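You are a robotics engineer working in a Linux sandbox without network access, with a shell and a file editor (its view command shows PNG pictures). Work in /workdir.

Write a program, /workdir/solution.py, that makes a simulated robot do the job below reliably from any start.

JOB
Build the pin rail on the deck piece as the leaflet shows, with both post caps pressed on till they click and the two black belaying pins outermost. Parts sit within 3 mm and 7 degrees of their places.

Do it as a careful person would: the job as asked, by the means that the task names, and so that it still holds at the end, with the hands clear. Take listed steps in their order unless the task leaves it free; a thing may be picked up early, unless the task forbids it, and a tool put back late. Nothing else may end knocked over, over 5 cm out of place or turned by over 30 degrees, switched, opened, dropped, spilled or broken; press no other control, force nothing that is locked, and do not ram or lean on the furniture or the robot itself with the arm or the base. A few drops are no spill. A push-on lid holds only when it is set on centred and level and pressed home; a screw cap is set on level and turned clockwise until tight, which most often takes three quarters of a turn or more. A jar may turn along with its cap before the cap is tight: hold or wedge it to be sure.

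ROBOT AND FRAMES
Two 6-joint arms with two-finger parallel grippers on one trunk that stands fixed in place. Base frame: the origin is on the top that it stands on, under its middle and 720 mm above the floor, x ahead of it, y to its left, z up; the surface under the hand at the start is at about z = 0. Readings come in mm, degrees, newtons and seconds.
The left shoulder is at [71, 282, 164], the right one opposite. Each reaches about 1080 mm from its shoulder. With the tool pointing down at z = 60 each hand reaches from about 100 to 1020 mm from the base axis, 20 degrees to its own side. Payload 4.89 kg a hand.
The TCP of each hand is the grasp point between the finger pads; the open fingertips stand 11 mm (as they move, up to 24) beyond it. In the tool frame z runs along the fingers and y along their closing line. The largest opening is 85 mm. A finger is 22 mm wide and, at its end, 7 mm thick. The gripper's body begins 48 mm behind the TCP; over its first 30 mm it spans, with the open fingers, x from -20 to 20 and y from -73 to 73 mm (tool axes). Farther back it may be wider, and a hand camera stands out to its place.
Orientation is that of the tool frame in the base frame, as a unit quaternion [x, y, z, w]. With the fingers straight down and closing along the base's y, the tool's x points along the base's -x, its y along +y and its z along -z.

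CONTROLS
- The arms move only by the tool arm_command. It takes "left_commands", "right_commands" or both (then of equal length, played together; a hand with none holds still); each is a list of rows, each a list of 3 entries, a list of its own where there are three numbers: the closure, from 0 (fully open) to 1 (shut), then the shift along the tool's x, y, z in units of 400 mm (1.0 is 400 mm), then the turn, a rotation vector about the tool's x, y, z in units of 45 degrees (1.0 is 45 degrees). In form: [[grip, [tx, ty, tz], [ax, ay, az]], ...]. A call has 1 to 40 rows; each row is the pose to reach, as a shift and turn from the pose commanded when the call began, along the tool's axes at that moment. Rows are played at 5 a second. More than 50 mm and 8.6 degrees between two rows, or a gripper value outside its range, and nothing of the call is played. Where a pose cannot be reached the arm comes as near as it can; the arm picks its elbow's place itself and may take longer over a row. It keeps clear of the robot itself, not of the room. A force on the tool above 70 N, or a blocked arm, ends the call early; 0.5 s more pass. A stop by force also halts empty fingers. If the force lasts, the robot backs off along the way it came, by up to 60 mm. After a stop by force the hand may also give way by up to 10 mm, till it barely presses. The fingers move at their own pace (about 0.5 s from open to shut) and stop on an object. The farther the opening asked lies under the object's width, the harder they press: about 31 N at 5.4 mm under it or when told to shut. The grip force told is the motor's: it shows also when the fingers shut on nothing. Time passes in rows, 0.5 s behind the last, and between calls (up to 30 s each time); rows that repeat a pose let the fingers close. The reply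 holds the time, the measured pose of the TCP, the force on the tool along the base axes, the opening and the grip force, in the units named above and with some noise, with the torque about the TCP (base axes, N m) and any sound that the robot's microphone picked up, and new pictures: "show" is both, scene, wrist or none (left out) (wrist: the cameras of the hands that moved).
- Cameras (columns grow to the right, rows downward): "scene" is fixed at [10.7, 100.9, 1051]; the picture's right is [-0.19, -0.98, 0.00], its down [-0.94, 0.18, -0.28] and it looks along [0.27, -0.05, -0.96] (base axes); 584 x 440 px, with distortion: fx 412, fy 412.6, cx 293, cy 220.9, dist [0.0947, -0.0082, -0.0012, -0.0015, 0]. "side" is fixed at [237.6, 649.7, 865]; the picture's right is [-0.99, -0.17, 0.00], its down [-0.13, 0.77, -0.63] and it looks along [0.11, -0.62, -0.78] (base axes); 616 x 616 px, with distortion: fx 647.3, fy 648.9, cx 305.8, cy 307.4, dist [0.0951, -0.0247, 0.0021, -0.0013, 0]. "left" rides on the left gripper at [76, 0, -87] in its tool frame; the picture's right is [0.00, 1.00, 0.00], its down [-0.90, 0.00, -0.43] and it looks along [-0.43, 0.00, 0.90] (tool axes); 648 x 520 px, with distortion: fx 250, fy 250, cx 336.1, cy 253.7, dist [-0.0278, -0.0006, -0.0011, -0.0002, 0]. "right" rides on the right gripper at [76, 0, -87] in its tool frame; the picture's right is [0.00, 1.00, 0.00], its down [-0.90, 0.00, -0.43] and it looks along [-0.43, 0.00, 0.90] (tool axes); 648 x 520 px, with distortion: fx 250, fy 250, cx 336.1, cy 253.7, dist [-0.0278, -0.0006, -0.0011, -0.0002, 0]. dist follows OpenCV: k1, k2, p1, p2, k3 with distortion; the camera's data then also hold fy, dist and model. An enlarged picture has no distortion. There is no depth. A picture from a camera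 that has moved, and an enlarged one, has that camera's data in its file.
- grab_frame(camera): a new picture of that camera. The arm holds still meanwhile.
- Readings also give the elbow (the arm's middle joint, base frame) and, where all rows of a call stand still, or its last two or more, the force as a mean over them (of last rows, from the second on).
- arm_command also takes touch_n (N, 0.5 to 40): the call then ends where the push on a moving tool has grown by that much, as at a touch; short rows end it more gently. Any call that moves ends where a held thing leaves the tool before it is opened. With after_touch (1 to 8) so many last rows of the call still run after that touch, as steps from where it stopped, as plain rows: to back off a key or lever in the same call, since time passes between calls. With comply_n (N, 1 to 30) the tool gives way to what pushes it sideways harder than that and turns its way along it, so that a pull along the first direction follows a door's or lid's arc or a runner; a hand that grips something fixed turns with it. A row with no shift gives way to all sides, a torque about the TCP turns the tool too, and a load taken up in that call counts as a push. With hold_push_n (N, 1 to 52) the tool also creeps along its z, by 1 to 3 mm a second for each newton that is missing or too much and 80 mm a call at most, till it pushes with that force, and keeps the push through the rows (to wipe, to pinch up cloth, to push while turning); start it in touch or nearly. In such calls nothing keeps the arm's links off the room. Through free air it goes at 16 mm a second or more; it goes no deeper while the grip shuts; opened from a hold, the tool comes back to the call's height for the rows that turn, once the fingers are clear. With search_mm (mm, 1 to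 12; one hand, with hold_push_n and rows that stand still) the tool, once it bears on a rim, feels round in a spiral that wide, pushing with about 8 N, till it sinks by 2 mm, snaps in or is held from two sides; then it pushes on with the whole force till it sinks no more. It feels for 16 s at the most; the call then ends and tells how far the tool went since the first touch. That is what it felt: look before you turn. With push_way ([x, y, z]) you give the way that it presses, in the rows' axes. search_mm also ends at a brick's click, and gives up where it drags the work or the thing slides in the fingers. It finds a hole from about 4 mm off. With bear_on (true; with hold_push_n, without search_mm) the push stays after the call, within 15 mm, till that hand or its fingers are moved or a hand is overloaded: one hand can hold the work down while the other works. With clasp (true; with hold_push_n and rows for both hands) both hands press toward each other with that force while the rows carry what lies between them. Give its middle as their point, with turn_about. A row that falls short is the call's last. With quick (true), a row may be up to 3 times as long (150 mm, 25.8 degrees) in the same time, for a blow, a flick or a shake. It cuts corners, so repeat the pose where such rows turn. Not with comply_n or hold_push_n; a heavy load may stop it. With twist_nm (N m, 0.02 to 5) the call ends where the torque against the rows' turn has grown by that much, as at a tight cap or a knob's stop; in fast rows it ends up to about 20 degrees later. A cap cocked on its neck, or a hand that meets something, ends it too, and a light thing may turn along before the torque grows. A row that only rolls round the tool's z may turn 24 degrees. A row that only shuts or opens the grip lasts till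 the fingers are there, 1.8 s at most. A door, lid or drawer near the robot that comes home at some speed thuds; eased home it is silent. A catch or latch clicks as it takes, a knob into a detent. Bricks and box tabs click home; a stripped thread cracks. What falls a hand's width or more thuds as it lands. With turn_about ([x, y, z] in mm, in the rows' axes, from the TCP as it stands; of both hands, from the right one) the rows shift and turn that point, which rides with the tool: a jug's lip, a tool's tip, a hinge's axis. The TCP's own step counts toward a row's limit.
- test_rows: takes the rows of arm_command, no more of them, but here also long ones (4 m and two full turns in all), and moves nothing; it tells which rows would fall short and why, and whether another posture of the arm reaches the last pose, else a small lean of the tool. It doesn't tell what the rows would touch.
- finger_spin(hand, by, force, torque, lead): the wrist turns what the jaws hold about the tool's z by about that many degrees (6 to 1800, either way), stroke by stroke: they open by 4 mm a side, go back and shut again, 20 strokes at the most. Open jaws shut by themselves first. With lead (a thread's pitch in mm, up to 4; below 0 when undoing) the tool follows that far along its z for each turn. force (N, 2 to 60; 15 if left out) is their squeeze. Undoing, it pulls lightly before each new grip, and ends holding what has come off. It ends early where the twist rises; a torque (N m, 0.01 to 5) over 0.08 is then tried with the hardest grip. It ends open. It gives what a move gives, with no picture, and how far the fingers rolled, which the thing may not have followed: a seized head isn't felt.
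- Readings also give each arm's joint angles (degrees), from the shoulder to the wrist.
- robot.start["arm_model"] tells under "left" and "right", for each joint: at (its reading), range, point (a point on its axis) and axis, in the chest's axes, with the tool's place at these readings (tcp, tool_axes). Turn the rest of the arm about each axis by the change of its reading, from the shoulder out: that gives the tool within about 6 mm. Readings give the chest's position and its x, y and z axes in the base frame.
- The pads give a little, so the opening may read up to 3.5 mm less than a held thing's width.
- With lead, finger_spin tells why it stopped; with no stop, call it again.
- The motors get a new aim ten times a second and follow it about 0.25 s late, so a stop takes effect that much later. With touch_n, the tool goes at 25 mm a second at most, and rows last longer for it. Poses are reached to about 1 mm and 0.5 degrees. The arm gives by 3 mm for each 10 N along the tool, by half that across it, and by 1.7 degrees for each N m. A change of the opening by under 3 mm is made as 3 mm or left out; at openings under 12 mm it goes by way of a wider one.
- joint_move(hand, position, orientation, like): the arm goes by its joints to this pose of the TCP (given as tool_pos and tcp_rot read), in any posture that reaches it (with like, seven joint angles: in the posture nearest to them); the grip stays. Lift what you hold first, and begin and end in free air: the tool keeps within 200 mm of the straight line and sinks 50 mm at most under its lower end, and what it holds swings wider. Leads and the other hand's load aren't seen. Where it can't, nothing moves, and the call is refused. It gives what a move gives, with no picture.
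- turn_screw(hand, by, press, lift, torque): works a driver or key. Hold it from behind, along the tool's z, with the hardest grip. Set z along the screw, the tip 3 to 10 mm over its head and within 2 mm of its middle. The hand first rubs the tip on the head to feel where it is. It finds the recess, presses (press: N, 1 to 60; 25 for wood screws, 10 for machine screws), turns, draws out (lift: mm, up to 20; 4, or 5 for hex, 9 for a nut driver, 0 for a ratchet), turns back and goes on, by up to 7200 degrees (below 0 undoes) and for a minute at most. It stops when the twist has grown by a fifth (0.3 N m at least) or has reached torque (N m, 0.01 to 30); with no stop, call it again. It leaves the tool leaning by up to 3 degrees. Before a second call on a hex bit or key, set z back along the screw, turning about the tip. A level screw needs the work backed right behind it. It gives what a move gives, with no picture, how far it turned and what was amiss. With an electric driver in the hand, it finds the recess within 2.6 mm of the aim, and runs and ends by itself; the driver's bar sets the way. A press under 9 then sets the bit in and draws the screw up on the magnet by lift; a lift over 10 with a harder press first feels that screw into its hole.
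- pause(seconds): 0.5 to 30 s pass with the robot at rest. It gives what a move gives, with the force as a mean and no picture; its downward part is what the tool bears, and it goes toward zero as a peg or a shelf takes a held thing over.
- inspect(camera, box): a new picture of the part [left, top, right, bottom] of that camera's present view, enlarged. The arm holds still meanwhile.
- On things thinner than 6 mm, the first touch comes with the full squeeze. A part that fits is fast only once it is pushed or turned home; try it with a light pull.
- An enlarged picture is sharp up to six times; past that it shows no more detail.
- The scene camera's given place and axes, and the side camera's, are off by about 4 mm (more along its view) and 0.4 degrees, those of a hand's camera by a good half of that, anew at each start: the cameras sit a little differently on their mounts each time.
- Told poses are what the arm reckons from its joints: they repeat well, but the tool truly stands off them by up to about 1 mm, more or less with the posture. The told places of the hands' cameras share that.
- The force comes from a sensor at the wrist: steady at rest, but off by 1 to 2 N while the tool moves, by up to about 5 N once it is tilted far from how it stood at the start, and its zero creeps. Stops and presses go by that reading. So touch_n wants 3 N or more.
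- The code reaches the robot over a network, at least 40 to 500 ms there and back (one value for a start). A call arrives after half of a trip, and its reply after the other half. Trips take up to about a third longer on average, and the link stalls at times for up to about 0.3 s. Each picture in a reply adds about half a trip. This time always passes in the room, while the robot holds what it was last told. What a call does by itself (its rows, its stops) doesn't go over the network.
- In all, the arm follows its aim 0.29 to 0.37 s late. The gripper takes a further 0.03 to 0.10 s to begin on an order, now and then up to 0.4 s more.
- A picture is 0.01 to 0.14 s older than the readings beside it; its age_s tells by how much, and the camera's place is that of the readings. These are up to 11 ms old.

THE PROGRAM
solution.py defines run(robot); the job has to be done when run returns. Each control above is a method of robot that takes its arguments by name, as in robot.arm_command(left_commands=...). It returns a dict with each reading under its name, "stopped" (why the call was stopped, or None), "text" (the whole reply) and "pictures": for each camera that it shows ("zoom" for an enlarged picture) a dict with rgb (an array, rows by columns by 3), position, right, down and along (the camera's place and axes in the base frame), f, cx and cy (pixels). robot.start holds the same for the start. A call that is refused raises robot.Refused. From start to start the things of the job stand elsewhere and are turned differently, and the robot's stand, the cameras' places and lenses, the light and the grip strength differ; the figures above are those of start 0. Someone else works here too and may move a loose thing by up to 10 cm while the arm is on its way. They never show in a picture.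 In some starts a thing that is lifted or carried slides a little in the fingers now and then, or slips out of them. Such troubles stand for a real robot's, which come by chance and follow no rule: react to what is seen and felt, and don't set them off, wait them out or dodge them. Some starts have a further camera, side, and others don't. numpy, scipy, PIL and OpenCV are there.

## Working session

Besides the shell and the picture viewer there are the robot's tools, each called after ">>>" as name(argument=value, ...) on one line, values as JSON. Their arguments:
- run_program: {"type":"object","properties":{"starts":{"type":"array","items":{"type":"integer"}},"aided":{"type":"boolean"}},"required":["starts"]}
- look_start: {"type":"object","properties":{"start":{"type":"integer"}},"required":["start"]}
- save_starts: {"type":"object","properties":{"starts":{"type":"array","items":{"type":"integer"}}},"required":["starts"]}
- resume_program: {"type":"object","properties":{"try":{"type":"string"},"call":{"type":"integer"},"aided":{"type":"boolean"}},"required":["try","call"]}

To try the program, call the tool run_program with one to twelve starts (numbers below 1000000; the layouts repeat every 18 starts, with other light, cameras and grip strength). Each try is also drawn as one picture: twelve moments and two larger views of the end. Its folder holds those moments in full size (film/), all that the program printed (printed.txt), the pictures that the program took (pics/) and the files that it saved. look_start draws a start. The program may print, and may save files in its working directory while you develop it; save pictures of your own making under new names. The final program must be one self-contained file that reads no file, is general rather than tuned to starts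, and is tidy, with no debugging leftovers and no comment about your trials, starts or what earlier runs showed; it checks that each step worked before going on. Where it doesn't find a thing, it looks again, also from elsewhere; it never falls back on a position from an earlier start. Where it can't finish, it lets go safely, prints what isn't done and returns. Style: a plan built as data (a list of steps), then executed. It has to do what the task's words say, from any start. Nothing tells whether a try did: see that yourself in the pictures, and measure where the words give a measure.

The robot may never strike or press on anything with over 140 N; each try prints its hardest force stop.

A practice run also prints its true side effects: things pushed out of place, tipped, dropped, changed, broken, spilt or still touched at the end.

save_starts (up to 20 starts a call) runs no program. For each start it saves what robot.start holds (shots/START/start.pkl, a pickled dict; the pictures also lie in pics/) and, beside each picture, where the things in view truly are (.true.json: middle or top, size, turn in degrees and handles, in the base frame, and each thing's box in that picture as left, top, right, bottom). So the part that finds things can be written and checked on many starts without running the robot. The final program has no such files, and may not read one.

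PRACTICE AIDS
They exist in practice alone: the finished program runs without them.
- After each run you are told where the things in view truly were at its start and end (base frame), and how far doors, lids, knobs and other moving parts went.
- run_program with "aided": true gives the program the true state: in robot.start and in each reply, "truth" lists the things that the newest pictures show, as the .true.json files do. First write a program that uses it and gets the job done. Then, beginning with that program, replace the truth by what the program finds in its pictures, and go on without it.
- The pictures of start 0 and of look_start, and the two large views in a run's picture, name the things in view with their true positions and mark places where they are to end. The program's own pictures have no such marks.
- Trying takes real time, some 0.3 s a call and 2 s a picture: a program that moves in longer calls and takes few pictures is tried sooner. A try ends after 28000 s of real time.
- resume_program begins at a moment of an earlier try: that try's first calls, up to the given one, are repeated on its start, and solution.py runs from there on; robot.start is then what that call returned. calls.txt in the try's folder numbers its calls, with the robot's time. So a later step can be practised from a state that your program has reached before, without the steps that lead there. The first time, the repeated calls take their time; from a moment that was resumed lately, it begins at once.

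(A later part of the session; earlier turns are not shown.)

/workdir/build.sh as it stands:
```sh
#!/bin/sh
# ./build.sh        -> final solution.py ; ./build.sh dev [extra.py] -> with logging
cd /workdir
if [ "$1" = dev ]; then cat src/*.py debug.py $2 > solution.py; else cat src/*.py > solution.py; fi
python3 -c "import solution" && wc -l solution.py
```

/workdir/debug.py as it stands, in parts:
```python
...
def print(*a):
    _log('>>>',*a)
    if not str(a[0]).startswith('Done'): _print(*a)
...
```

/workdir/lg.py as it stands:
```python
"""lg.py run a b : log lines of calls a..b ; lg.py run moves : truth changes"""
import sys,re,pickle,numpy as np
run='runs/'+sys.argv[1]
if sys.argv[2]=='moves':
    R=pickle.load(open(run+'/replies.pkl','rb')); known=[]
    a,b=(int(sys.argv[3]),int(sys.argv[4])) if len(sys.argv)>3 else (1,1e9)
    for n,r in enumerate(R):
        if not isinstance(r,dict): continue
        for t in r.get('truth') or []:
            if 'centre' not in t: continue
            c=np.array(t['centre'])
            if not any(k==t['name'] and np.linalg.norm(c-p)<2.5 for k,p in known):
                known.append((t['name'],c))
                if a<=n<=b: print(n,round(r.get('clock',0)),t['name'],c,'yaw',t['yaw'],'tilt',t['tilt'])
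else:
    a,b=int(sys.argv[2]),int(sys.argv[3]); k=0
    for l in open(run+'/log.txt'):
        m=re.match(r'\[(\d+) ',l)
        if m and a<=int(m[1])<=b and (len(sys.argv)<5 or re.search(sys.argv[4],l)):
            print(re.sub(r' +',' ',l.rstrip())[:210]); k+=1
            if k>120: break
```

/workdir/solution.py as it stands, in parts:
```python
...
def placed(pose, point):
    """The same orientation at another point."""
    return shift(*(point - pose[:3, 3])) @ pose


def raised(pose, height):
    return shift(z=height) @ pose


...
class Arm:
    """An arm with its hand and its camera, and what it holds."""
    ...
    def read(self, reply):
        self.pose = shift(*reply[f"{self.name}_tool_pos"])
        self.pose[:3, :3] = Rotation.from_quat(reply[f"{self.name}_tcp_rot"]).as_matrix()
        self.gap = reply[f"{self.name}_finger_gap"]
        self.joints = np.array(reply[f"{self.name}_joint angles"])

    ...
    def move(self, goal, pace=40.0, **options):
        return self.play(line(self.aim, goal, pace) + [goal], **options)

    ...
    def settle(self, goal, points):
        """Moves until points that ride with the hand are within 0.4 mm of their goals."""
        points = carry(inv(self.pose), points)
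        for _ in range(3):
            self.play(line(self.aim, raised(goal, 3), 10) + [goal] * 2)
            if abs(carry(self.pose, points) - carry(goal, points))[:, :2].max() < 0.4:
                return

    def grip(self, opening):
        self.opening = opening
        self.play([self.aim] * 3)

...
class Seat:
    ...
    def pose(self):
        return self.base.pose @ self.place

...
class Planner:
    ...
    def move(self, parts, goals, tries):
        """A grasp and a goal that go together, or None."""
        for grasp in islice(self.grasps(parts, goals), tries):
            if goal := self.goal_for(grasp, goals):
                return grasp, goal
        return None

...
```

```bash
cd /workdir && python3 lg.py 045_start213 500 532 | grep -v '  test' | cut -c1-170; ls runs/045_start213/o*.jpg | awk -F_ '$3>=495 && $3<=780' | grep -E 'sight|held' | sed 's/.*\///' | tr '\n' ' '; cat mont.py
```

```text
[500 831s] cmd left 3 [280.6, 63.0, 180.4] F [-0.6, 0.8, -0.3] gap 11.5 head pan, tilt: [18.1, 64.1]
[501 832s] cmd left 3 [280.5, 62.7, 180.2] F [0.2, 1.0, 0.1] gap 11.5 head pan, tilt: [18.1, 64.1]
[502 840s] cmd left 37 {'touch_n': 4} [280.4, 62.4, 145.9] F [-0.5, 1.3, 0.8] gap 11.5 head pan, tilt: [18.1, 64.1] stopped in row 33 (left hand): the force on the tool c
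[502 840s] misfit lower wooden pin [0.66 0.26] q 0.85
[503 840s] sight q 1.00 [ 0.13 -0.53 0.3 ] [-0.01 0.14 -0.13]
[503 840s] rim q 1.00 [ 0.02 -0. -0. ] [-0. -0. 0.02]
[503 840s] misfit shows_at wooden pin [0.23 0.29] q 0.95
[504 841s] cmd left 3 [280.4, 62.4, 145.9] F [-0.6, 1.0, 0.8] gap 11.5 head pan, tilt: [18.1, 64.1]
[505 843s] cmd left 3 [281.3, 63.0, 145.9] F [-1.0, 0.3, 0.6] gap 11.5 head pan, tilt: [18.1, 64.1]
[506 844s] cmd left 3 [280.0, 63.2, 145.8] F [0.5, 0.1, 0.0] gap 11.5 head pan, tilt: [18.1, 64.1]
[507 844s] sight q 1.00 [0.02 0.25 0.31] [-0.01 0.12 -0.05]
[507 844s] rim q 1.00 [ 0.02 0. -0. ] [-0. -0. 0.02]
[507 844s] misfit shows_at wooden pin [ 0.24 -0.23] q 0.95
[508 846s] cmd left 3 [280.0, 63.2, 145.7] F [0.6, 0.5, -0.1] gap 19.6 head pan, tilt: [18.1, 64.1]
[509 848s] cmd left 6 [280.6, 63.0, 195.4] F [-0.5, 0.7, -0.6] gap 19.6 head pan, tilt: [18.1, 64.1]
[510 848s] sight q 1.00 [0.39 0.3 0.12] [ 0.07 0.17 -0. ]
[510 848s] rim q 1.00 [ 0.01 -0.01 -0. ] [ 0. -0. 0.02]
[510 848s] misfit shows_at wooden pin [ 0.22 -0.44] q 1.00
[510 848s] >>> Done: set a wooden pin in hole 4
[512 848s] MOVE wooden pin 1.0s SEAT left tool [ 278.1 -180.4 72.3] z[-0. -0. -1.] x[-1. 0. 0.] grip [-0. 0. 63.3] z[ 0. 0. -1.] x[-1. 0. -0.] 12 32 back [0. 0. 1.]
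[514 854s] cmd left 17 [277.4, -180.3, 132.9] F [-0.4, 0.7, 0.0] gap 31.5 head pan, tilt: [18.1, 64.1]
[515 854s] track wooden pin 0.3s q 1.00 fill 1.00 [ 278.9 -180.7 39.5] inhand [ -2.42 0.47 124.09] [ 0.4 -0.25 -57.29]
[516 855s] cmd left 2 [278.6, -180.9, 127.6] F [-0.4, 1.0, 0.1] gap 31.5 head pan, tilt: [18.1, 64.1]
[517 858s] cmd left 11 {'touch_n': 5} [278.5, -181.2, 79.0] F [-0.2, 0.6, 0.5] gap 31.5 head pan, tilt: [18.1, 64.1]
[518 860s] cmd left 4 {'touch_n': 4} [278.6, -181.1, 72.7] F [0.2, 0.7, 0.9] gap 31.5 head pan, tilt: [18.1, 64.1]
[519 861s] cmd left 3 [279.5, -181.0, 72.8] F [-0.4, 0.6, 1.0] gap 11.5 head pan, tilt: [18.1, 64.1]
[520 863s] cmd left 6 [279.2, -180.2, 117.3] F [-0.3, 0.8, -0.4] gap 9.9 head pan, tilt: [18.1, 64.1]
[523 870s] cmd left 26 [293.6, 43.2, 235.0] F [0.0, 0.4, 0.2] gap 9.9 head pan, tilt: [18.1, 64.1]
[524 872s] cmd left 8 [280.6, 91.3, 197.8] F [-0.2, 0.2, 0.0] gap 9.9 head pan, tilt: [18.1, 64.1]
[524 872s] hover 0.8s [280.6 91.3 197.8] z[ 0. -0. -1.] x[-0.51 -0.86 0. ] lean 0
[525 872s] held wooden pin 0.5s q 0.92 fill 1.00 [283.4 95.2 190.9] inhand [-3.5 0.05 37.52] [ -2.74 0.18 -57.23]
[525 872s] sight q 0.97 [ 0.29 -0.14 0.03] [-0.1 0.23 0.08]
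[525 872s] rim q 0.98 [ 0.01 0.05 -0. ] [ 0. -0. -0.03]
[525 872s] misfit measure wooden pin [ 7.1 26.23] q 0.78
[528 879s] cmd right 22 [383.5, 159.3, 282.8] F [-0.1, 0.5, -1.7] gap 84.9 head pan, tilt: [18.1, 64.1]
[528 879s] face right 0.4s [280. 91. 160.] from [348. 210. 381.] lean 36
[529 879s] sight q 1.00 [0.54 0.65 0.07] [-0.04 0.01 0.04]
[529 879s] rim q 1.00 [0. 0.01 0. ] [-0. 0. 0.]
[529 879s] held2 wooden pin 1.0s q 0.99 fill 0.99 [280.3 89.7 198.8] inhand [ 1.49 0.04 29.61] [ -0.17 -0.08 -57.3 ]
[529 879s] >>> Trouble with 'set a wooden pin in hole 5': the hand has no room for the wooden pin as it is held
[531 886s] cmd right 22 [520.3, -325.1, 369.5] F [0.0, 1.2, -0.4] gap 84.9 head pan, tilt: [18.1, 64.1]
[532 887s] cmd left 3 [280.6, 91.3, 197.9] F [0.0, 0.8, -0.2] gap 9.9 head pan, tilt: [18.1, 64.1]
o102_497_held.jpg o103_497_sight.jpg o104_503_sight.jpg o106_507_sight.jpg o108_510_sight.jpg o111_525_held.jpg o112_525_sight.jpg o113_529_sight.jpg o114_525_held2.jpg o115_529_held2.jpg o124_634_held.jpg o125_634_sight.jpg o126_639_sight.jpg o127_634_held2.jpg o128_639_held2.jpg o129_647_held.jpg o130_647_sight.jpg o131_651_sight.jpg o132_647_held2.jpg o133_651_held2.jpg o134_658_held.jpg o135_658_sight.jpg o136_663_sight.jpg o137_658_held2.jpg o138_663_held2.jpg o139_671_held.jpg o140_671_sight.jpg o141_676_sight.jpg o142_671_held2.jpg o143_676_held2.jpg o144_685_sight.jpg o146_688_sight.jpg o149_708_held.jpg o150_708_sight.jpg o151_714_sight.jpg o153_717_sight.jpg o156_734_held.jpg o157_734_sight.jpg o158_740_sight.jpg o160_744_sight.jpg o162_748_sight.jpg o164_751_sight.jpg o166_756_sight.jpg o168_756_sight.jpg o170_756_sight.jpg o172_756_sight.jpg o174_756_sight.jpg o176_756_sight.jpg o178_756_sight.jpg o180_756_sight.jpg o182_756_sight.jpg o184_761_sight.jpg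 o186_768_sight.jpg o188_756_sight.jpg o190_756_sight.jpg o192_772_sight.jpg o194_776_sight.jpg o196_756_sight.jpg o198_756_sight.jpg import sys
from PIL import Image
out=sys.argv[1]; cols=int(sys.argv[2]); fs=sys.argv[3:]
ims=[Image.open(f) for f in fs]
w=max(i.width for i in ims);h=max(i.height for i in ims)
W=Image.new('RGB',(w*cols,h*((len(ims)+cols-1)//cols)))
for k,i in enumerate(ims): W.paste(i,(w*(k%cols),h*(k//cols)))
if W.width>1950: W=W.resize((1950,W.height*1950//W.width),Image.LANCZOS)
W.save(out)
```

```bash
cd /workdir && python3 lg.py 045_start213 533 776 | grep -v -E ' test | rim q|misfit shows|blobs|holders' | sed -E 's/head pan, tilt: \[[^]]*\]//; s/stopped in row.*/STOP/' | cut -c1-150 | head -125; R=runs/045_start213; python3 mont.py tmp/m.jpg 4 $R/o114*.jpg $R/o115*.jpg $R/o128*.jpg $R/o146*.jpg $R/o149*.jpg $R/o156*.jpg $R/o164*.jpg $R/o166*.jpg
```

```text
[533 893s] cmd left 40 {'touch_n': 4} [281.1, 91.1, 137.7] F [-0.4, 1.7, 0.7] gap 9.9  STOP
[534 894s] cmd left 3 [281.0, 91.2, 137.9] F [-0.1, 1.7, 3.8] gap 18.9 
[535 896s] cmd left 6 [280.9, 91.3, 187.6] F [-0.3, 0.7, -0.6] gap 18.9 
[537 901s] cmd left 20 [520.3, 470.1, 371.0] F [-0.3, 0.3, -0.4] gap 18.9  heard: thud
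[540 906s] cmd right 22 [183.7, 90.6, 304.0] F [0.2, 0.0, -1.0] gap 84.9 
[540 906s] face right 0.2s [280. 90. 30.] from [ 79. 91. 353.] lean 24
[544 912s] cmd right 16 [432.8, -127.9, 193.2] F [0.5, 0.5, 0.2] gap 84.9 
[544 912s] face right 0.2s [ 419. -128. 20.] from [ 345. -128. 269.] lean 8
[548 916s] cmd right 16 [346.0, 8.5, 159.3] F [-0.8, 0.0, -0.9] gap 84.9 
[548 916s] face right 0.3s [ 419. -128. 20.] from [288. 99. 203.] lean 28
[549 916s] locate wooden pin [ 419. -128. 20.] 1.0s [ 436.3 -144.2 4.7] [ 443.5 -173.8 4. ] z[-0.24 0.97 0.02] x[ 0.02 0.03 -1. ] q 0.95 fill 0.98
[571 983s] cmd right 18 [521.7, -324.6, 370.2] F [-0.5, 1.3, -0.7] gap 84.9 
[585 983s] MOVE wooden pin 69.5s Place [368.9 24.5 14.9] z[-0. -1. 0.] x[-0. -0. -1.] right tool [ 441.3 -167.6 26. ] z[ 0.02 0.03 -1. ] x[-0.24 0.97 
[587 1000s] cmd right 22 [439.4, -168.7, 86.0] F [-0.3, 0.2, 0.4] gap 18.9 
[588 1000s] track wooden pin 0.2s q 0.97 fill 0.99 [ 436.1 -143.9 5.9] inhand [-7.22 0.7 80.78] [57.3 -0.09 -0.2 ]
[589 1001s] cmd right 2 [440.4, -168.7, 81.0] F [-0.1, 0.5, 0.3] gap 18.9 
[590 1004s] cmd right 11 {'touch_n': 5} [440.8, -167.7, 31.9] F [0.1, 0.3, 0.2] gap 18.9 
[591 1006s] cmd right 4 {'touch_n': 4} [440.9, -167.7, 25.8] F [-0.2, 0.4, 0.1] gap 18.9 
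[592 1007s] cmd right 3 [441.8, -167.4, 25.7] F [0.0, 0.6, 0.4] gap 6.0 
[593 1009s] cmd right 6 [440.1, -168.1, 70.9] F [0.0, 1.0, -0.5] gap 6.0 
[596 1016s] cmd right 26 [426.7, -105.7, 137.5] F [-0.2, 0.0, -0.4] gap 5.5 
[597 1022s] cmd right 26 [391.0, -18.5, 137.8] F [0.3, -0.1, -0.4] gap 5.5 
[598 1026s] cmd right 18 [368.8, 17.7, 75.7] F [0.5, 0.9, 0.1] gap 5.5 
[598 1026s] hover 1.0s [368.8 17.7 75.7] z[ 0. -0. -1.] x[-0.01 -1. 0. ] lean 0
[599 1030s] cmd right 25 {'touch_n': 4} [368.9, 17.8, 34.5] F [0.0, 0.4, -0.3] gap 5.5  STOP
[600 1032s] cmd right 3 [368.9, 17.9, 34.5] F [0.1, 0.4, -0.6] gap 18.9 
[601 1034s] cmd right 6 [369.0, 17.7, 84.5] F [-0.3, -0.1, -0.8] gap 18.9 
[604 1040s] cmd right 25 [351.0, -6.8, 303.4] F [-0.3, 0.2, -1.0] gap 85.1 
[604 1040s] face right 0.3s [369. -6. 14.] from [264. -7. 379.] lean 8
[608 1047s] cmd right 23 [369.7, -167.6, 160.5] F [1.0, 0.9, 0.6] gap 85.1 
[608 1047s] face right 0.3s [369. -13. 20.] from [ 370. -275. 203.] lean 27
[612 1053s] cmd right 26 [391.1, -34.3, 193.0] F [-0.5, 0.1, -0.7] gap 85.1 
[613 1055s] cmd right 5 [389.7, -16.7, 192.9] F [-0.1, 0.0, -0.7] gap 85.1 
[613 1055s] face right 0.4s [369. -13. 20.] from [333. 50. 269.] lean 9
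[614 1055s] locate wooden pin [369. -13. 20.] 1.2s [371.3 -5.8 13.9] [371.3 24.7 13.1] z[ 0. -1. 0.03] x[ 0. -0.03 -1. ] q 0.98 fill 0.98
[619 1055s] MOVE wooden pin 14.5s Seat [ 213.3 -125.3 9. ] z[0. 0. 1.] x[ 1. -0. -0.] right tool [371.3 -36.2 35.5] z[ 0. 0.69 -0.73] x[-0. 0.73 0.69]
[621 1077s] cmd right 21 [370.4, -36.6, 95.6] F [1.5, 0.3, 1.4] gap 32.4 
[622 1077s] track wooden pin 0.2s q 1.00 fill 0.99 [371.7 -5.8 15. ] inhand [-11.82 0.86 101.45] [-40.53 -0.26 -40.49]
[623 1079s] cmd right 2 [371.2, -36.4, 90.8] F [1.5, 0.4, 1.2] gap 32.4 
[624 1082s] cmd right 11 {'touch_n': 5} [371.5, -36.5, 41.1] F [1.7, 0.5, 1.1] gap 32.4 
[625 1083s] cmd right 4 {'touch_n': 4} [372.4, -36.2, 34.5] F [1.9, 0.8, 1.5] gap 32.4 
[626 1085s] cmd right 3 [372.1, -36.3, 35.6] F [1.5, 0.5, 1.4] gap 11.5 
[627 1087s] cmd right 6 [371.5, -36.2, 80.1] F [1.7, 1.0, 0.5] gap 11.5 
[631 1105s] cmd right 26 [415.3, -14.5, 226.2] F [0.3, 0.3, 0.1] gap 11.5 
[632 1111s] cmd right 26 [298.2, -47.2, 239.8] F [-0.4, -0.3, -1.3] gap 11.5 
[633 1116s] cmd right 20 [203.4, -107.4, 112.2] F [-0.7, -1.1, -1.4] gap 11.5 
[633 1116s] hover 12.1s [ 203.4 -107.4 112.2] z[ 0.35 -0.62 -0.7 ] x[-0.34 0.62 -0.71] lean 45
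[634 1116s] held wooden pin 0.5s q 1.00 fill 0.94 [ 212.9 -125.1 81.7] inhand [29.11 -0.7 57.64] [-40.34 0.74 -40.68]
[634 1116s] sight q 0.87 [1.69 0.43 0.69] [0.14 0.01 0.17]
[637 1124s] cmd left 26 [298.5, -162.6, 225.1] F [-0.2, 1.0, -0.7] gap 85.1 
[638 1125s] cmd left 2 [298.6, -162.6, 224.8] F [0.0, 0.9, -0.8] gap 85.1 
[638 1125s] face left 0.3s [ 213. -125. 76.] from [ 250. -188. 326.] lean 21
[639 1125s] sight q 0.96 [ 1.06 -0.48 -0.19] [-0.05 -0.01 0. ]
[639 1125s] held2 wooden pin 0.9s q 0.99 fill 0.97 [ 213. -125.1 81.7] inhand [29.13 -0.71 57.64] [-40.43 0.78 -40.59]
[641 1132s] cmd left 26 [520.3, 470.2, 370.8] F [-0.4, 0.3, 0.1] gap 85.1 
[642 1133s] cmd left 2 [520.4, 470.0, 370.7] F [-0.7, 0.2, 0.1] gap 85.1 
[645 1140s] cmd right 26 [252.4, -116.3, 124.6] F [-0.5, -0.5, -1.2] gap 11.5 
[646 1143s] cmd right 10 [193.2, -125.3, 112.4] F [0.3, -0.8, -1.0] gap 11.5 
[646 1143s] hover 1.1s [ 193.2 -125.3 112.4] z[ 0.7 0. -0.71] x[-0.71 0.02 -0.7 ] lean 45
[647 1143s] held wooden pin 0.5s q 1.00 fill 0.98 [ 213.2 -125. 82. ] inhand [29.2 -0.62 57.49] [-40.37 0.67 -40.66]
[647 1143s] sight q 0.87 [ 1.49 -0.03 0.59] [0. 0.15 0.21]
[650 1150s] cmd left 24 [257.0, -61.7, 233.5] F [0.3, 0.5, 0.3] gap 85.1 
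[650 1150s] face left 0.3s [ 213. -125. 76.] from [ 284. -125. 325.] lean 18
[651 1150s] sight q 0.90 [ 1.39 -0.6 0.3 ] [-0.03 0.02 0.01]
[651 1150s] held2 wooden pin 0.9s q 1.00 fill 0.99 [ 213.3 -125. 82. ] inhand [29.14 -0.64 57.59] [-40.35 0.75 -40.67]
[653 1156s] cmd left 24 [520.6, 469.7, 369.6] F [-0.1, 0.4, -0.2] gap 85.1 
[656 1163s] cmd right 26 [216.3, -102.6, 114.3] F [-0.9, -0.8, -1.6] gap 11.5 
[657 1166s] cmd right 8 [204.0, -108.2, 112.3] F [-0.7, -0.8, -0.9] gap 11.5 
[657 1166s] hover 1.0s [ 204. -108.2 112.3] z[ 0.35 -0.61 -0.71] x[-0.34 0.62 -0.7 ] lean 45
[658 1166s] held wooden pin 0.5s q 1.00 fill 0.89 [ 213.6 -125.4 81.7] inhand [29.25 -0.58 57.48] [-40.4 0.61 -40.63]
[658 1166s] sight q 0.84 [1.59 0.15 0.66] [0.15 0.02 0.17]
[661 1173s] cmd left 26 [386.5, -19.6, 229.2] F [-0.7, 0.3, -0.2] gap 85.1 
[662 1175s] cmd left 5 [350.7, -50.8, 217.4] F [-0.4, 0.7, 0.1] gap 85.1 
[662 1175s] face left 0.3s [ 213. -125. 76.] from [440. 7. 260.] lean 28
[663 1175s] sight q 0.85 [ 1.57 0.49 -0.77] [-0.01 -0.19 -0.02]
[663 1175s] held2 wooden pin 0.9s q 0.99 fill 0.92 [ 213.6 -125.6 81.7] inhand [29.17 -0.58 57.58] [-40.42 0.6 -40.61]
[665 1182s] cmd left 26 [533.7, 428.4, 356.4] F [-0.4, 0.9, -0.1] gap 85.1 
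[666 1184s] cmd left 5 [521.3, 469.9, 371.1] F [-0.5, 0.4, -0.2] gap 85.1 
[669 1190s] cmd right 26 [252.9, -124.8, 130.9] F [0.1, -0.5, -0.8] gap 11.5 
[670 1193s] cmd right 8 [193.2, -125.1, 112.5] F [0.8, -0.4, -1.0] gap 11.5 
[670 1193s] hover 1.0s [ 193.2 -125.1 112.5] z[ 0.7 -0. -0.71] x[-0.71 0.01 -0.7 ] lean 45
[671 1193s] held wooden pin 0.4s q 1.00 fill 0.98 [ 213.7 -125.1 83.5] inhand [28.15 -0.38 56.5 ] [-40.3 0.4 -40.72]
[671 1193s] sight q 0.90 [1.62 0.05 0.49] [0.01 0.14 0.23]
[674 1200s] cmd left 26 [286.0, 12.1, 216.8] F [-0.2, 0.3, 0.7] gap 85.1 
[675 1201s] cmd left 2 [286.1, 12.1, 216.8] F [-0.4, 0.2, 0.8] gap 85.1 
[675 1201s] face left 0.3s [ 213. -125. 77.] from [344. 101. 260.] lean 28
[676 1201s] sight q 0.71 [ 1.38 0.84 -0.33] [ 0.02 -0.13 0.01]
[676 1201s] held2 wooden pin 0.9s q 1.00 fill 0.98 [ 213.7 -125.1 83.5] inhand [28.15 -0.37 56.51] [-40.3 0.36 -40.73]
[678 1208s] cmd left 26 [522.0, 469.7, 370.1] F [-0.1, 0.8, -0.1] gap 85.1 
[679 1209s] cmd left 2 [522.0, 469.5, 370.0] F [0.0, 0.8, -0.3] gap 85.1 
[680 1209s] hover 0.1s [ 193.9 -124.9 113. ] z[ 0.7 -0. -0.71] x[-0.71 0.01 -0.7 ] lean 45
[681 1211s] cmd right 4 [195.6, -124.8, 94.8] F [0.2, -0.3, -0.4] gap 11.5 
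[682 1212s] cmd right 3 [195.8, -124.9, 94.7] F [0.2, -0.4, -0.4] gap 11.5 
[683 1214s] cmd right 3 [195.6, -125.0, 94.6] F [0.5, -0.5, -0.1] gap 11.5 
[684 1219s] cmd right 29 {'touch_n': 4} [194.8, -124.9, 69.4] F [-0.3, -0.2, 0.8] gap 11.5  STOP
[684 1219s] misfit lower wooden pin [ 1.07 -0.29] q 1.00
[685 1219s] sight q 0.76 [ 1.72 -0.19 0.61] [0.01 0.13 0.21]
[686 1221s] cmd right 3 [194.8, -124.9, 69.4] F [0.0, -0.6, -0.2] gap 19.1 
[687 1223s] cmd right 6 [195.1, -126.1, 119.4] F [-0.2, -0.5, -0.8] gap 19.1 
[688 1223s] sight q 0.87 [ 1.65 -0.05 0.62] [-0.01 0.13 0.18]
[690 1230s] cmd right 26 [219.8, -101.8, 111.3] F [-0.6, -0.4, -1.8] gap 19.1 
```

View /workdir/tmp/m.jpg

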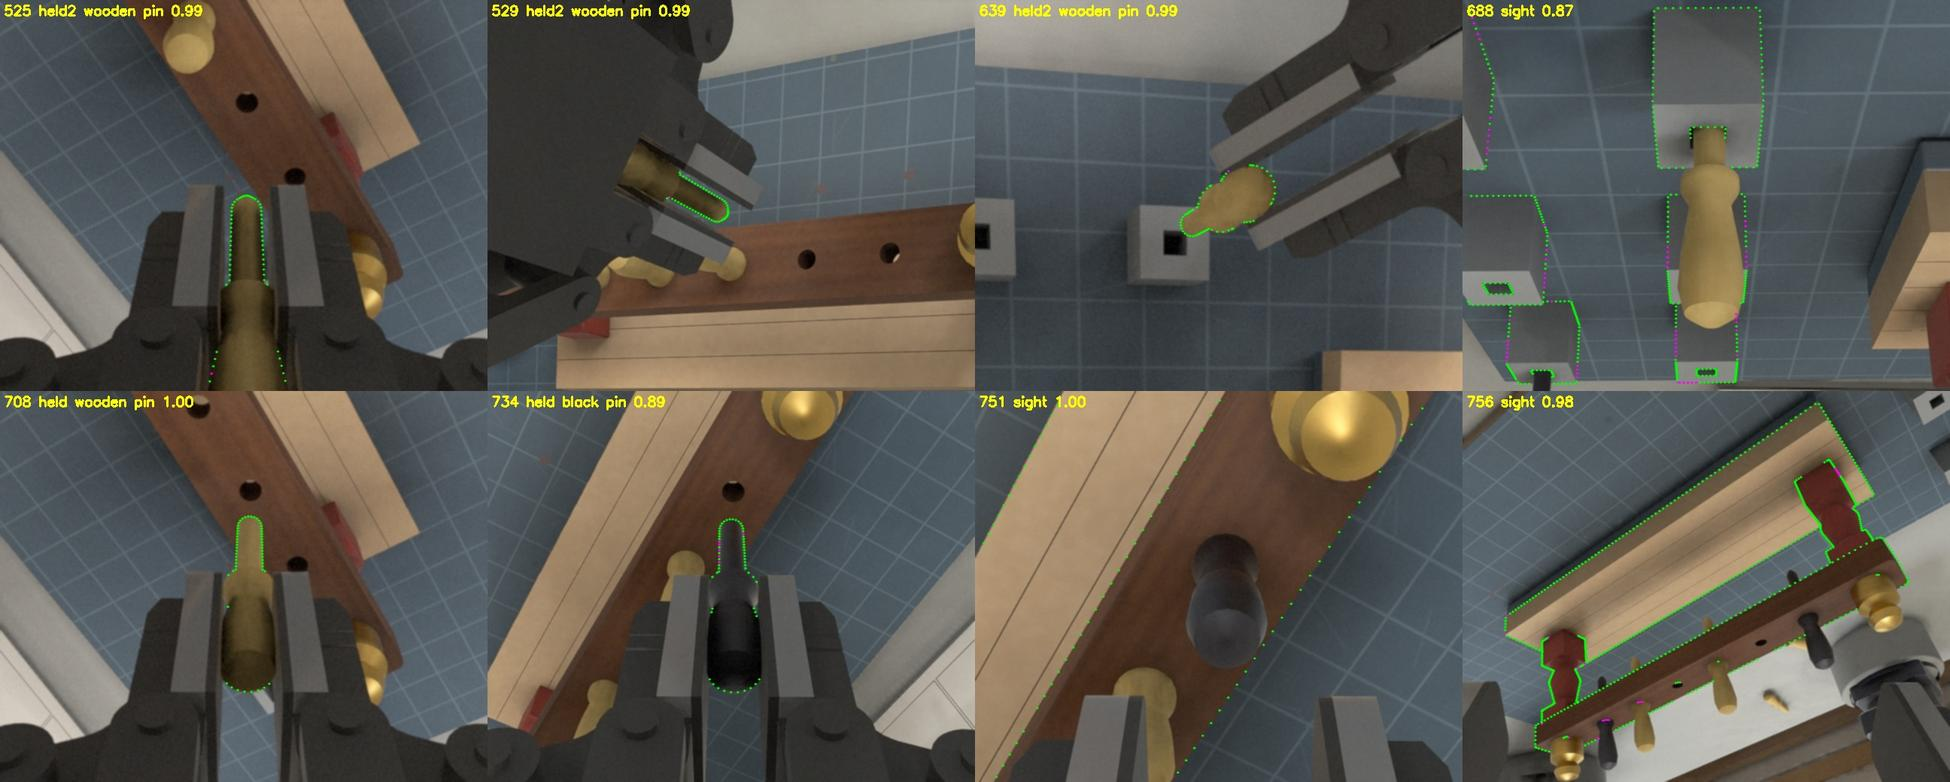

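```bash
cd /workdir && R=runs/045_start213; ls $R/o11[6-9]* $R/o12[0-3]* | sed 's/.*\///' | tr '\n' ' '; python3 mont.py tmp/m.jpg 3 $R/o116*.jpg $R/o120*.jpg $R/o121*.jpg; python3 lg.py 045_start214 228 250 | grep -v -E ' test | rim q|misfit shows|blobs|holders' | sed -E 's/head pan, tilt: \[[^]]*\]//; s/stopped in row.*/STOP/' | cut -c1-150
```

```text
o116_541_survey.jpg o117_545_locate.jpg o118_549_locate.jpg o119_588_track.jpg o120_605_survey.jpg o121_609_locate.jpg o122_614_locate.jpg o123_622_track.jpg [228 354s] cmd right 2 [346.3, -125.6, 127.7] F [-0.6, 0.2, 0.1] gap 31.9
[229 357s] cmd right 11 {'touch_n': 5} [346.2, -125.4, 78.0] F [-0.4, -0.3, 0.6] gap 31.9
[230 359s] cmd right 4 {'touch_n': 4} [345.4, -125.6, 72.5] F [-1.4, 0.0, 0.2] gap 31.9
[231 360s] cmd right 3 [345.5, -125.7, 72.6] F [-1.0, -0.2, 1.1] gap 11.5
[232 362s] cmd right 6 [345.9, -124.6, 117.7] F [-0.7, -0.1, -0.5] gap 11.5
[235 369s] cmd right 26 [337.0, -40.4, 223.9] F [-0.3, 0.3, 0.0] gap 10.0
[236 372s] cmd right 12 [280.1, 7.2, 197.4] F [-0.6, 0.3, 0.8] gap 10.0
[236 372s] hover 0.9s [280.1 7.2 197.4] z[-0. -0. -1.] x[-0.51 -0.86 0. ] lean 0
[237 372s] held wooden pin 0.4s q 0.96 fill 1.00 [283.7 12.8 190.9] inhand [-5.55 -0.11 37.1 ] [ -2.4 0.03 -57.25]
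[237 372s] sight q 0.99 [ 0.59 -0.55 0.61] [0.06 0.1 0.13]
[237 372s] misfit measure wooden pin [ 7.68 26.38] q 0.61
[240 380s] cmd left 26 [354.4, 143.7, 300.2] F [0.9, 0.5, 0.9] gap 85.2
[241 381s] cmd left 3 [354.2, 145.0, 300.0] F [1.0, 0.4, 1.0] gap 85.2
[241 381s] face left 0.2s [281. 8. 159.] from [412. 235. 343.] lean 28
[242 381s] sight q 0.97 [ 0.25 0.56 -0.68] [ 0.26 0.04 -0.07]
[242 381s] held2 wooden pin 0.7s q 0.98 fill 0.98 [280.5 7.5 198.7] inhand [-0.51 -0.03 29.43] [ -0.11 -0.01 -57.3 ]
[242 381s] >>> Trouble with 'set a wooden pin in hole 2': the hand has no room for the wooden pin as it is held
[244 388s] cmd left 26 [540.1, 470.0, 370.2] F [-0.7, -0.5, 0.1] gap 85.2
[245 389s] cmd left 3 [540.0, 469.8, 370.2] F [-0.8, -0.3, 0.2] gap 85.2
[246 391s] cmd right 3 [280.1, 7.2, 197.4] F [-0.5, -0.1, 0.8] gap 10.0
[247 396s] cmd right 40 {'touch_n': 4} [280.5, 7.4, 138.2] F [-0.8, -0.3, 0.3] gap 10.0 STOP
[248 397s] cmd right 3 [280.5, 7.4, 138.5] F [-0.3, -0.4, -0.2] gap 18.8
[249 399s] cmd right 6 [280.0, 7.0, 188.1] F [-0.6, -0.2, -0.7] gap 18.8
```

View /workdir/tmp/m.jpg

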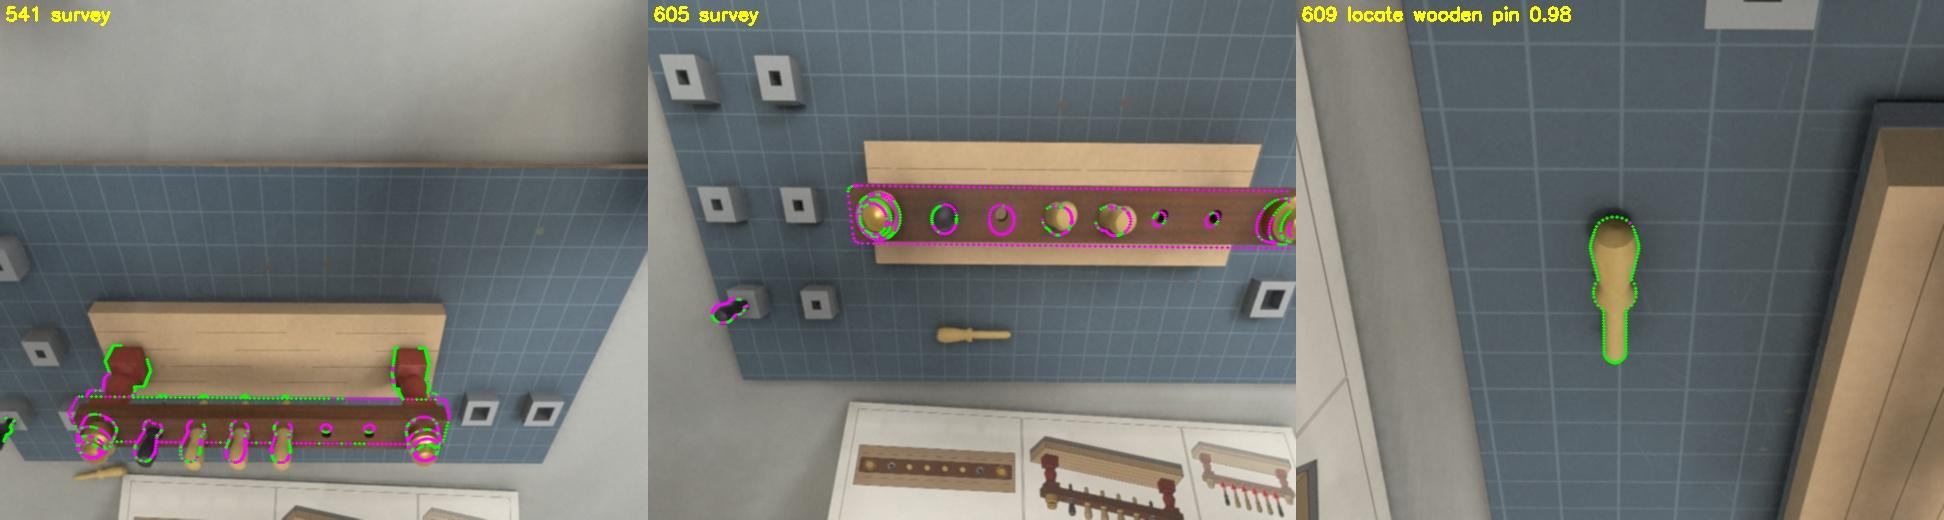

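```bash
cd /workdir && cat > L.sh <<'E'
#!/bin/sh
python3 /workdir/lg.py "$@" | grep -v -E ' test | rim q|misfit shows|blobs|holders' | sed -E 's/head pan, tilt: \[[^]]*\]//; s/stopped in row ([0-9]+)[^:]*:(.{0,30}).*/STOP\1\2/' | cut -c1-${W:-165}
E
chmod +x L.sh; ./L.sh 045_start214 250 390 'locate|MOVE|>>>|track|held' ; ./L.sh 045_start214 380 392; sed -n 70,260p src/f_planner.py
```

```text
[267 422s] locate wooden pin [285. 7. 120.] 1.8s None
[288 452s] locate wooden pin [330. -73. 20.] 1.5s [299.6 33.1 132.9] [328.6 33.1 142.1] z[-0.95 0. -0.3 ] x[ 0.18 0.8 -0.58] q 0.75 fill 0.78
[290 452s] MOVE wooden pin 0.8s Seat [ 345. -124.9 9.1] z[0. 0. 1.] x[ 1. -0. -0.] left tool [268.9 35.6 143.8] z[ 0.74 -0.11 -0.67] x[-0.68 -0.06 -0.73] grip [ -9.9
[293 461s] track wooden pin 0.2s q 0.00 fill 0.04 [299.6 33.1 132.9] inhand [ 5.02 -0.53 85.94] [ 49.61 0.09 -28.67]
[293 461s] >>> Trouble with 'set a wooden pin in hole 2': the wooden pin is not to be seen where it was
[315 502s] locate wooden pin [421. 18. 20.] 0.8s [418.4 20.4 10.5] [389.1 25. 17.7] z[ 0.96 -0.15 -0.24] x[-0.23 0.05 -0.97] q 0.93 fill 0.98
[337 502s] MOVE wooden pin 12.1s Place [370. -35.4 15. ] z[ 0. 1. -0.] x[-0. -0. -1.] left tool [440.4 16.7 26.7] z[ 0.02 0.01 -1. ] x[-0.99 0.16 -0.02] grip [-20.1 
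[340 522s] track wooden pin 0.2s q 1.00 fill 0.99 [418.4 20.1 11.6] inhand [52.96 -0.82 66.72] [-55.39 0.04 14.65]
[365 571s] locate wooden pin [365. -3. 20.] 1.1s [372.9 -6.2 13.3] [371.5 -36.7 12.5] z[0.04 1. 0.03] x[-0.02 0.03 -1. ] q 1.00 fill 0.99
[367 571s] MOVE wooden pin 1.5s Seat [ 345. -124.9 9.1] z[0. 0. 1.] x[ 1. -0. -0.] left tool [374.6 24.1 35.4] z[-0.04 -0.69 -0.73] x[-0.02 -0.73 0.69] grip [-20. 0.
[371 585s] track wooden pin 0.3s q 1.00 fill 0.98 [372.7 -5.8 14.9] inhand [-11.24 -0.3 100.8 ] [-40.51 0.21 -40.52]
[381 606s] held wooden pin 0.5s q 0.99 fill 0.98 [ 344.9 -124.9 81.4] inhand [29.76 0.63 57.81] [-40.47 -0.58 -40.55]
[386 613s] >>> Trouble with 'set a wooden pin in hole 2': the right arm did not arrive (STOP13 the arm was blocked (arm near
[380 606s] cmd left 20 [345.3, -144.5, 113.1] F [-0.6, -2.4, -1.0] gap 11.5
[380 606s] hover 1.3s [ 345.3 -144.5 113.1] z[ 0. 0.71 -0.71] x[ 0. -0.71 -0.71] lean 45
[381 606s] held wooden pin 0.5s q 0.99 fill 0.98 [ 344.9 -124.9 81.4] inhand [29.76 0.63 57.81] [-40.47 -0.58 -40.55]
[381 606s] sight q 0.95 [ 0.05 -0.8 -0.09] [ 0.01 -0.02 0.05]
[386 613s] cmd right 24 [508.5, -167.5, 309.6] F [-1.3, -0.6, 1.2] gap 85.2 STOP13 the arm was blocked (arm near
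[386 613s] >>> Trouble with 'set a wooden pin in hole 2': the right arm did not arrive (STOP13 the arm was blocked (arm near
[388 617s] cmd right 15 [539.4, -325.4, 370.5] F [-0.5, 0.2, 0.1] gap 85.2
[389 618s] cmd left 3 [345.3, -144.4, 113.2] F [-0.7, -2.3, -1.0] gap 11.5
[392 624s] cmd left 19 [214.9, -143.6, 113.0] F [-0.7, -2.3, -1.4] gap 11.5
[392 624s] hover 1.1s [ 214.9 -143.6 113. ] z[ 0. 0.71 -0.71] x[-0. -0.71 -0.71] lean 45
        return max(0, lean - self.most_tip)

    def poses(self, grip):
        """The poses in which a part held by a grip may be let go here, each with its cost."""
        return [(self.pose @ twist, 0) for twist in self.twists
                if lean_of(self.pose @ twist @ grip) < self.most_lean + self.most_tip]


class Place(Seat):
    """A place in the open, into which a part falls when it is put down a little tipped."""

    def __init__(self, kind, base, place, most_tip):
        super().__init__(kind, base, place, entry=20)
        self.most_tip = most_tip

    def ways(self):
        low, high = self.part.ends[:, 2]
        heights = sorted(np.linspace(low + 7, high - 7, round((high - low) ** 0.5 / 1.7)),
                         key=lambda height: abs(height - self.kind.grips[0]))
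        spins = [turn(z=spin) for spin in range(0, 360, 15)]
        across = [(spin @ turn(x=skew) @ turn(y=180 + lean), heights, abs(skew) / 6)
                  for spin, skew, lean in product(spins, (0, 25, -25), LEANS)]
        by_the_ends = [(spin @ turn(x=side), [(low + high) / 2], 2)
                       for spin, side in product(spins, (90, -90))]
        return across + by_the_ends

    def poses(self, grip):
        part, results = self.part, []
        for (pose, _), share in product(super().poses(grip), (0, 1 / 3, 2 / 3, 1)):
            hand = pose @ grip
            tip = unit(np.cross(hand[:3, 2], -UP)) * share * min(self.most_tip, lean_of(hand))
            tipped = nudged(pose, shift(*part.centre), (0, 0, 0, *tip))
            fall = BOARD_TOP - carry(tipped, part.corners)[:, 2].min()
            if lean_of(tipped @ grip) < self.most_lean and fall < 30:
                results.append((raised(tipped, fall), fall / 3))
        return results


class Planner:
    """Chooses how to take hold of parts, with regard to where they are to go."""

    def __init__(self, bench):
        self.bench = bench
        self.tried = []

    def setbacks(self, pose):
        """How often the fingers have already tried much the same pose, either way round."""
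        gaps = [apart(pose @ turn(z=roll), other) for roll in (0, 180) for other in self.tried]
        return sum(distance < 40 and degrees < 20 for distance, degrees in gaps)

    # Where a part may go on its way

    def places(self, part, upright=False):
        """Places on the board where a part can lie or stand, the most open and handy first."""
        bench = self.bench
        things = bench.fixtures + bench.parts + bench.holders(POST) + bench.holders(WOODEN_PIN)
        things = [thing for thing in things if thing not in (part, bench.board)]
        attitude = (np.eye(4) if upright else turn(y=90)) @ shift(*-part.middle)
        attitude = raised(attitude, -carry(attitude, part.corners)[:, 2].min())
        options = []
        for x, y, yaw in product((-85, -45, 0, 80), range(-220, 221, 55),
                                 (0,) if upright else range(0, 360, 45)):
            pose = shift(x, y) @ turn(z=yaw) @ attitude
            axis = carry(pose, np.linspace(*part.ends, 13))
            probes = carry(bench.board.pose, swept(axis, [(0, 0, 0), (0, 0, 80)]))
            space = min(thing.distance(probes, 70).min() for thing in things)
            if space > 25 and (abs(axis[:, :2]) < (115, 250)).all():
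                hand = placed(DOWN, carry(bench.board.pose, (x, y, 0)))
                cost = min(arm.linkage.strain(hand) for arm in bench.arms) - space / 25
                options.append((cost, Place(part.kind, bench.board, pose, 21 if upright else 45)))
        return [place for place, in cheapest_first(options)]

    def stands(self, part):
        """Where a part can be stood upright, to be taken again from above."""
        if part.kind is CAP:
            return self.places(part, upright=True)[:6]
        seats = [Seat(part.kind, holder, np.eye(4), holder.ends[1, 2])
                 for holder in self.bench.holders(part.kind)]
        others = [other for other in self.bench.parts if other is not part]
        return [seat for seat in seats if not any(seat.part.meets(other, 3) for other in others)]

    def handy_places(self, part, seat):
        """Places from which a part that lies there can be seated or stood upright."""
        def is_handy(place):
            pose, part.pose = part.pose, place.pose
            try:
                return any(self.move([part], goals, 4) for goals in (self.stands(part), [seat]))
            finally:
                part.pose = pose

        return list(islice(filter(is_handy, self.places(part)[:40]), 8))

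    # How it may be held

    def endings(self, arm, part, grip, goals):
        """Goals and a held part's poses there that leave room for the hand, the easiest first."""
        things, width = self.bench.obstacles(arm, part), span(part, grip)
        options = []
        for goal in goals:
            for pose, cost in goal.poses(grip):
                turning = apart(arm.pose, pose @ grip)[1] if arm.load else 0
                options.append((cost + arm.linkage.strain(pose @ grip) + turning / 200, goal, pose))
        for goal, pose in cheapest_first(options)[:40]:
            if all(arm.linkage.fits(raised(pose @ grip, height), width + more, 0.5, things)
                   for height, more in ((0, LET_GO), (0, 0), (goal.entry + HOVER, LET_GO))):
                yield goal, pose

    def reachable_endings(self, arm, part, grip, goals):
        for goal, pose in islice(self.endings(arm, part, grip, goals), 6):
            hand = pose @ grip
            if self.bench.take_turn(arm).reaches(raised(hand, goal.entry + HOVER), hand):
                yield goal, pose

    def grasp_by(self, arm, part, grip, play):
        """The grasp by which a hand comes to a grip with so much play to each side, or None."""
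        things, pose, width = self.bench.obstacles(arm, part), part.pose @ grip, span(part, grip)
        if (not arm.linkage.fits(pose, width, 0.7, things)
                or Body(gripper(width + 4), pose).meets(part, 1)):
            return None
        aside = play * unit(np.cross(UP, pose[:3, 1]))
        for back, more in product((upward(pose), -pose[:3, 2]), (20, 12, 7)):
            lifted = part.at(shift(*LIFT * back) @ part.pose)
            if (all(arm.linkage.fits(shift(*offset) @ pose, width + more + 2 * play, 0.7, things)
                    for offset in (aside, -aside, 15 * back, 35 * back, 60 * back))
                    and not any(lifted.meets(thing, 0) for thing in things)):
                return Grasp(arm, part, grip, width + more, back)
        return None

    def options(self, part, goal):
        """The grips worth trying: the cost of each, the group it is in, itself and its play."""
        for number, (way, heights, cost) in enumerate(goal.ways()):
            pose = part.pose @ way
            if (lean_of(pose) > MOST_LEAN or abs(pose[2, 1]) > 0.75 or span(part, way) > OPEN - 20
                    or (lean := goal.least_lean(way)) > goal.most_lean - 3):
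                continue
            for (rank, height), arm in product(enumerate(heights), self.bench.arms):
                pose = part.pose @ shift(z=height) @ way
                total = (cost + lean_cost(lean) + self.bench.effort(arm, pose) + 0.3 * rank
                         + 2 * self.setbacks(pose))
                for (lightness, grip), play in product(enumerate(grips(part, way, height)), (2, 0)):
                    yield total + lightness / 4 - play / 2, (arm, part, number, rank), grip, play

    def grasps(self, parts, goals):
        """Grasps that fit and that serve one of these like goals, the easiest first."""
        options = [option for part in parts if goals for option in self.options(part, goals[0])]
        served = set()
        for group, grip, play in cheapest_first(options):
            grasp = group not in served and self.grasp_by(*group[:2], grip, play)
            if grasp and any(self.endings(*grasp[:3], goals)):
                served.add(group)
                yield grasp

    def stages(self, parts, seat):
        """Parts with goals for them: the seat itself, then stands, then handier places."""
        yield parts, [seat]
        for part in parts:
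            yield [part], self.stands(part)
        for part in parts:
            yield [part], self.handy_places(part, seat)

    def goal_for(self, grasp, goals):
        """A goal to which the arm can take a part by a grasp, all the way, or None."""
        arm, part, grip, opening, back = grasp
        things = self.bench.obstacles(arm, part)
        before, after = (shift(*far * back) @ part.pose @ grip for far in (60, LIFT))
        empty = Passage(arm.linkage, things, opening)
        loaded = Passage(arm.linkage, things, span(part, grip), part.at(inv(grip)))
        if (self.bench.take_turn(arm).reaches(before, part.pose @ grip)
                and any(empty.routes(arm.aim, before))):
            for goal, pose in self.reachable_endings(arm, part, grip, goals):
                if any(loaded.routes(after, raised(pose @ grip, goal.entry + HOVER))):
                    return goal
        return None

    def move(self, parts, goals, tries):
        """A grasp and a goal that go together, or None."""
        for grasp in islice(self.grasps(parts, goals), tries):
            if goal := self.goal_for(grasp, goals):
                return grasp, goal
        return None

    def next_move(self, parts, seat):
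        """A move that brings one of these parts nearer to a seat, or None; strays go first."""
        strays = [part for part in parts if self.bench.is_astray(part)]
        for group in (strays, [part for part in parts if part not in strays]):
            for some, goals in self.stages(group, seat):
                if move := self.move(some, goals, 40):
                    return move
        return None
```

```bash
cd /workdir && cat > ex10.py <<'E'


def run(robot):
    import random
    np.set_printoptions(precision=1,suppress=True,linewidth=200)
    arm=Arm.__new__(Arm); arm.robot,arm.name=robot,'right'; arm.read(robot.start); arm.aim=arm.pose; arm.opening=0; arm.load=None; arm.clicks=0
    P0=arm.pose.copy()
    def state(tag):
        T=[t for c in('right','scene') for t in robot.grab_frame(camera=c)['truth'] if 'wooden' in t['name'] and not any(norm(np.array(t['centre'][:2])-p)<3 for p in((280,-125),(280,-180),(215,-180)))]
        print(tag,arm.pose[:3,3],arm.gap,[(t['centre'],t['tilt']) for t in T[:1]])
    state('start'); U=random.SystemRandom().uniform
    x,y=SPOT; x+=U(-.5,.5); y+=U(-.5,.5)
    at=lambda z: placed(P0,np.array([x,y,z]))
    arm.move(raised(P0,20),10); arm.move(at(217),15); arm.move(at(80),10); arm.settle(at(65),[arm.pose[:3,3]]); state('over')
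    arm.move(at(25),1.2,touch_n=4); state('touch')
    arm.grip(19); state('open'); arm.move(raised(arm.aim,50),12); state('up'); robot.pause(seconds=3); state('later')
E
(cat src/[a-d]_*.py; sed 's/SPOT/(345.1,-125.8)/' ex10.py) > solution.py; python3 -c "import solution"; ./L.sh 045_start222 106 135; ./L.sh 045_start221 270 302
```

```text
[123 192s] cmd left 20 [537.3, 470.4, 371.1] F [-0.8, -0.3, 0.1] gap 29.2
[125 192s] MOVE rail 15.5s Place [255. -0.7 16.1] z[0. 1. 0.] x[-0. 0. -1.] right tool [ 361.1 -269.2 33.1] z[-0.01 0.02 -1. ] x[-1. 0.01 0.01] grip [ 17.3 10. -56.5
[127 198s] cmd right 17 [361.3, -270.4, 93.2] F [0.2, 0.2, -0.1] gap 50.0
[128 198s] track rail 0.2s q 0.99 fill 0.99 [ 305.1 -268.5 13.7] inhand [55.55 0.03 79.9 ] [57.3 -0.13 0.08]
[129 199s] cmd right 2 [361.5, -270.1, 87.7] F [0.1, 0.2, -0.2] gap 50.0
[130 202s] cmd right 11 {'touch_n': 5} [361.7, -269.2, 38.7] F [-0.2, 0.4, -0.1] gap 50.0
[131 204s] cmd right 4 {'touch_n': 4} [361.9, -269.6, 32.8] F [0.3, 0.3, 0.2] gap 50.0
[132 205s] cmd right 3 [361.6, -269.4, 33.4] F [-0.1, -0.1, -0.3] gap 14.0 STOP3 the force on the tool passed 
[132 205s] >>> Trouble with 'lay the rail': the right arm did not arrive (STOP3 the force on the tool passed 
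[134 210s] cmd right 19 [539.7, -325.6, 370.4] F [-0.5, 0.2, -0.7] gap 14.0
[273 447s] cmd left 26 [365.3, 281.6, 237.3] F [1.0, -0.1, 0.3] gap 85.3
[274 452s] cmd left 22 [300.9, 325.1, 161.4] F [0.2, 0.1, 1.1] gap 85.3
[274 452s] face left 0.4s [300. 169. 20.] from [302. 431. 204.] lean 27
[275 452s] locate cap [300. 169. 20.] 0.7s [294.9 169.9 18.3] [306.7 169.5 21.4] z[-0.97 0.03 -0.25] x[ 0.25 -0.02 -0.97] q 0.85 fill 0.90
[278 452s] MOVE cap 2.2s Place [419.6 59.6 9. ] z[0. 0. 1.] x[ 1. -0. -0.] left tool [285.3 164.6 39.2] z[ 0.7 0.19 -0.68] x[-0.71 0.15 -0.69] grip [-22. 5.9 16.1] z
[280 462s] cmd left 26 [310.2, 198.0, 165.9] F [0.1, 0.6, -0.3] gap 40.3
[281 464s] cmd left 9 [286.4, 151.1, 97.8] F [0.0, 0.9, 0.5] gap 40.3
[282 464s] track cap 0.1s q 0.86 fill 0.99 [293.9 169.3 18.5] inhand [40.95 -0.94 69.64] [ 49.43 -1.72 -28.93]
[283 466s] cmd left 2 [285.3, 150.9, 92.6] F [-0.4, 0.5, 0.1] gap 40.3
[284 469s] cmd left 11 {'touch_n': 5} [285.0, 162.1, 44.7] F [-0.3, 0.9, 0.4] gap 40.3
[285 470s] cmd left 4 {'touch_n': 4} [284.3, 164.1, 38.9] F [-0.2, 0.5, 0.4] gap 40.3
[286 471s] cmd left 3 [284.3, 163.7, 38.8] F [-0.5, 0.6, -0.1] gap 0.0 STOP3 the held thing left the tool;
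[286 471s] >>> Trouble with 'set the left cap': the left arm did not arrive (STOP3 the held thing left the tool;
[288 477s] cmd left 24 [539.0, 468.9, 371.6] F [0.3, -0.3, -0.4] gap 0.0
[291 484s] cmd left 23 [213.5, -51.4, 367.4] F [0.3, 0.5, 0.0] gap 85.3
[291 484s] face left 0.2s [330. -51. 62.] from [109. -51. 415.] lean 24
[292 484s] deck q 0.97 [329.3 -50.9 35. ] z[0. 0. 1.] x[ 1. -0. -0.]
[299 494s] cmd left 23 [538.6, 470.8, 371.0] F [0.1, -0.5, 0.1] gap 85.3
[301 494s] MOVE cap 4.3s Place [419.4 -50.4 9. ] z[0. 0. 1.] x[ 1. -0. -0.] right tool [283.4 169.5 37.1] z[ 0.5 -0.01 -0.87] x[-0.87 -0.01 -0.5 ] grip [-20.4 0. 17.
[301 494s] >>> Trouble with 'set the left cap': the right hand finds no free way
```

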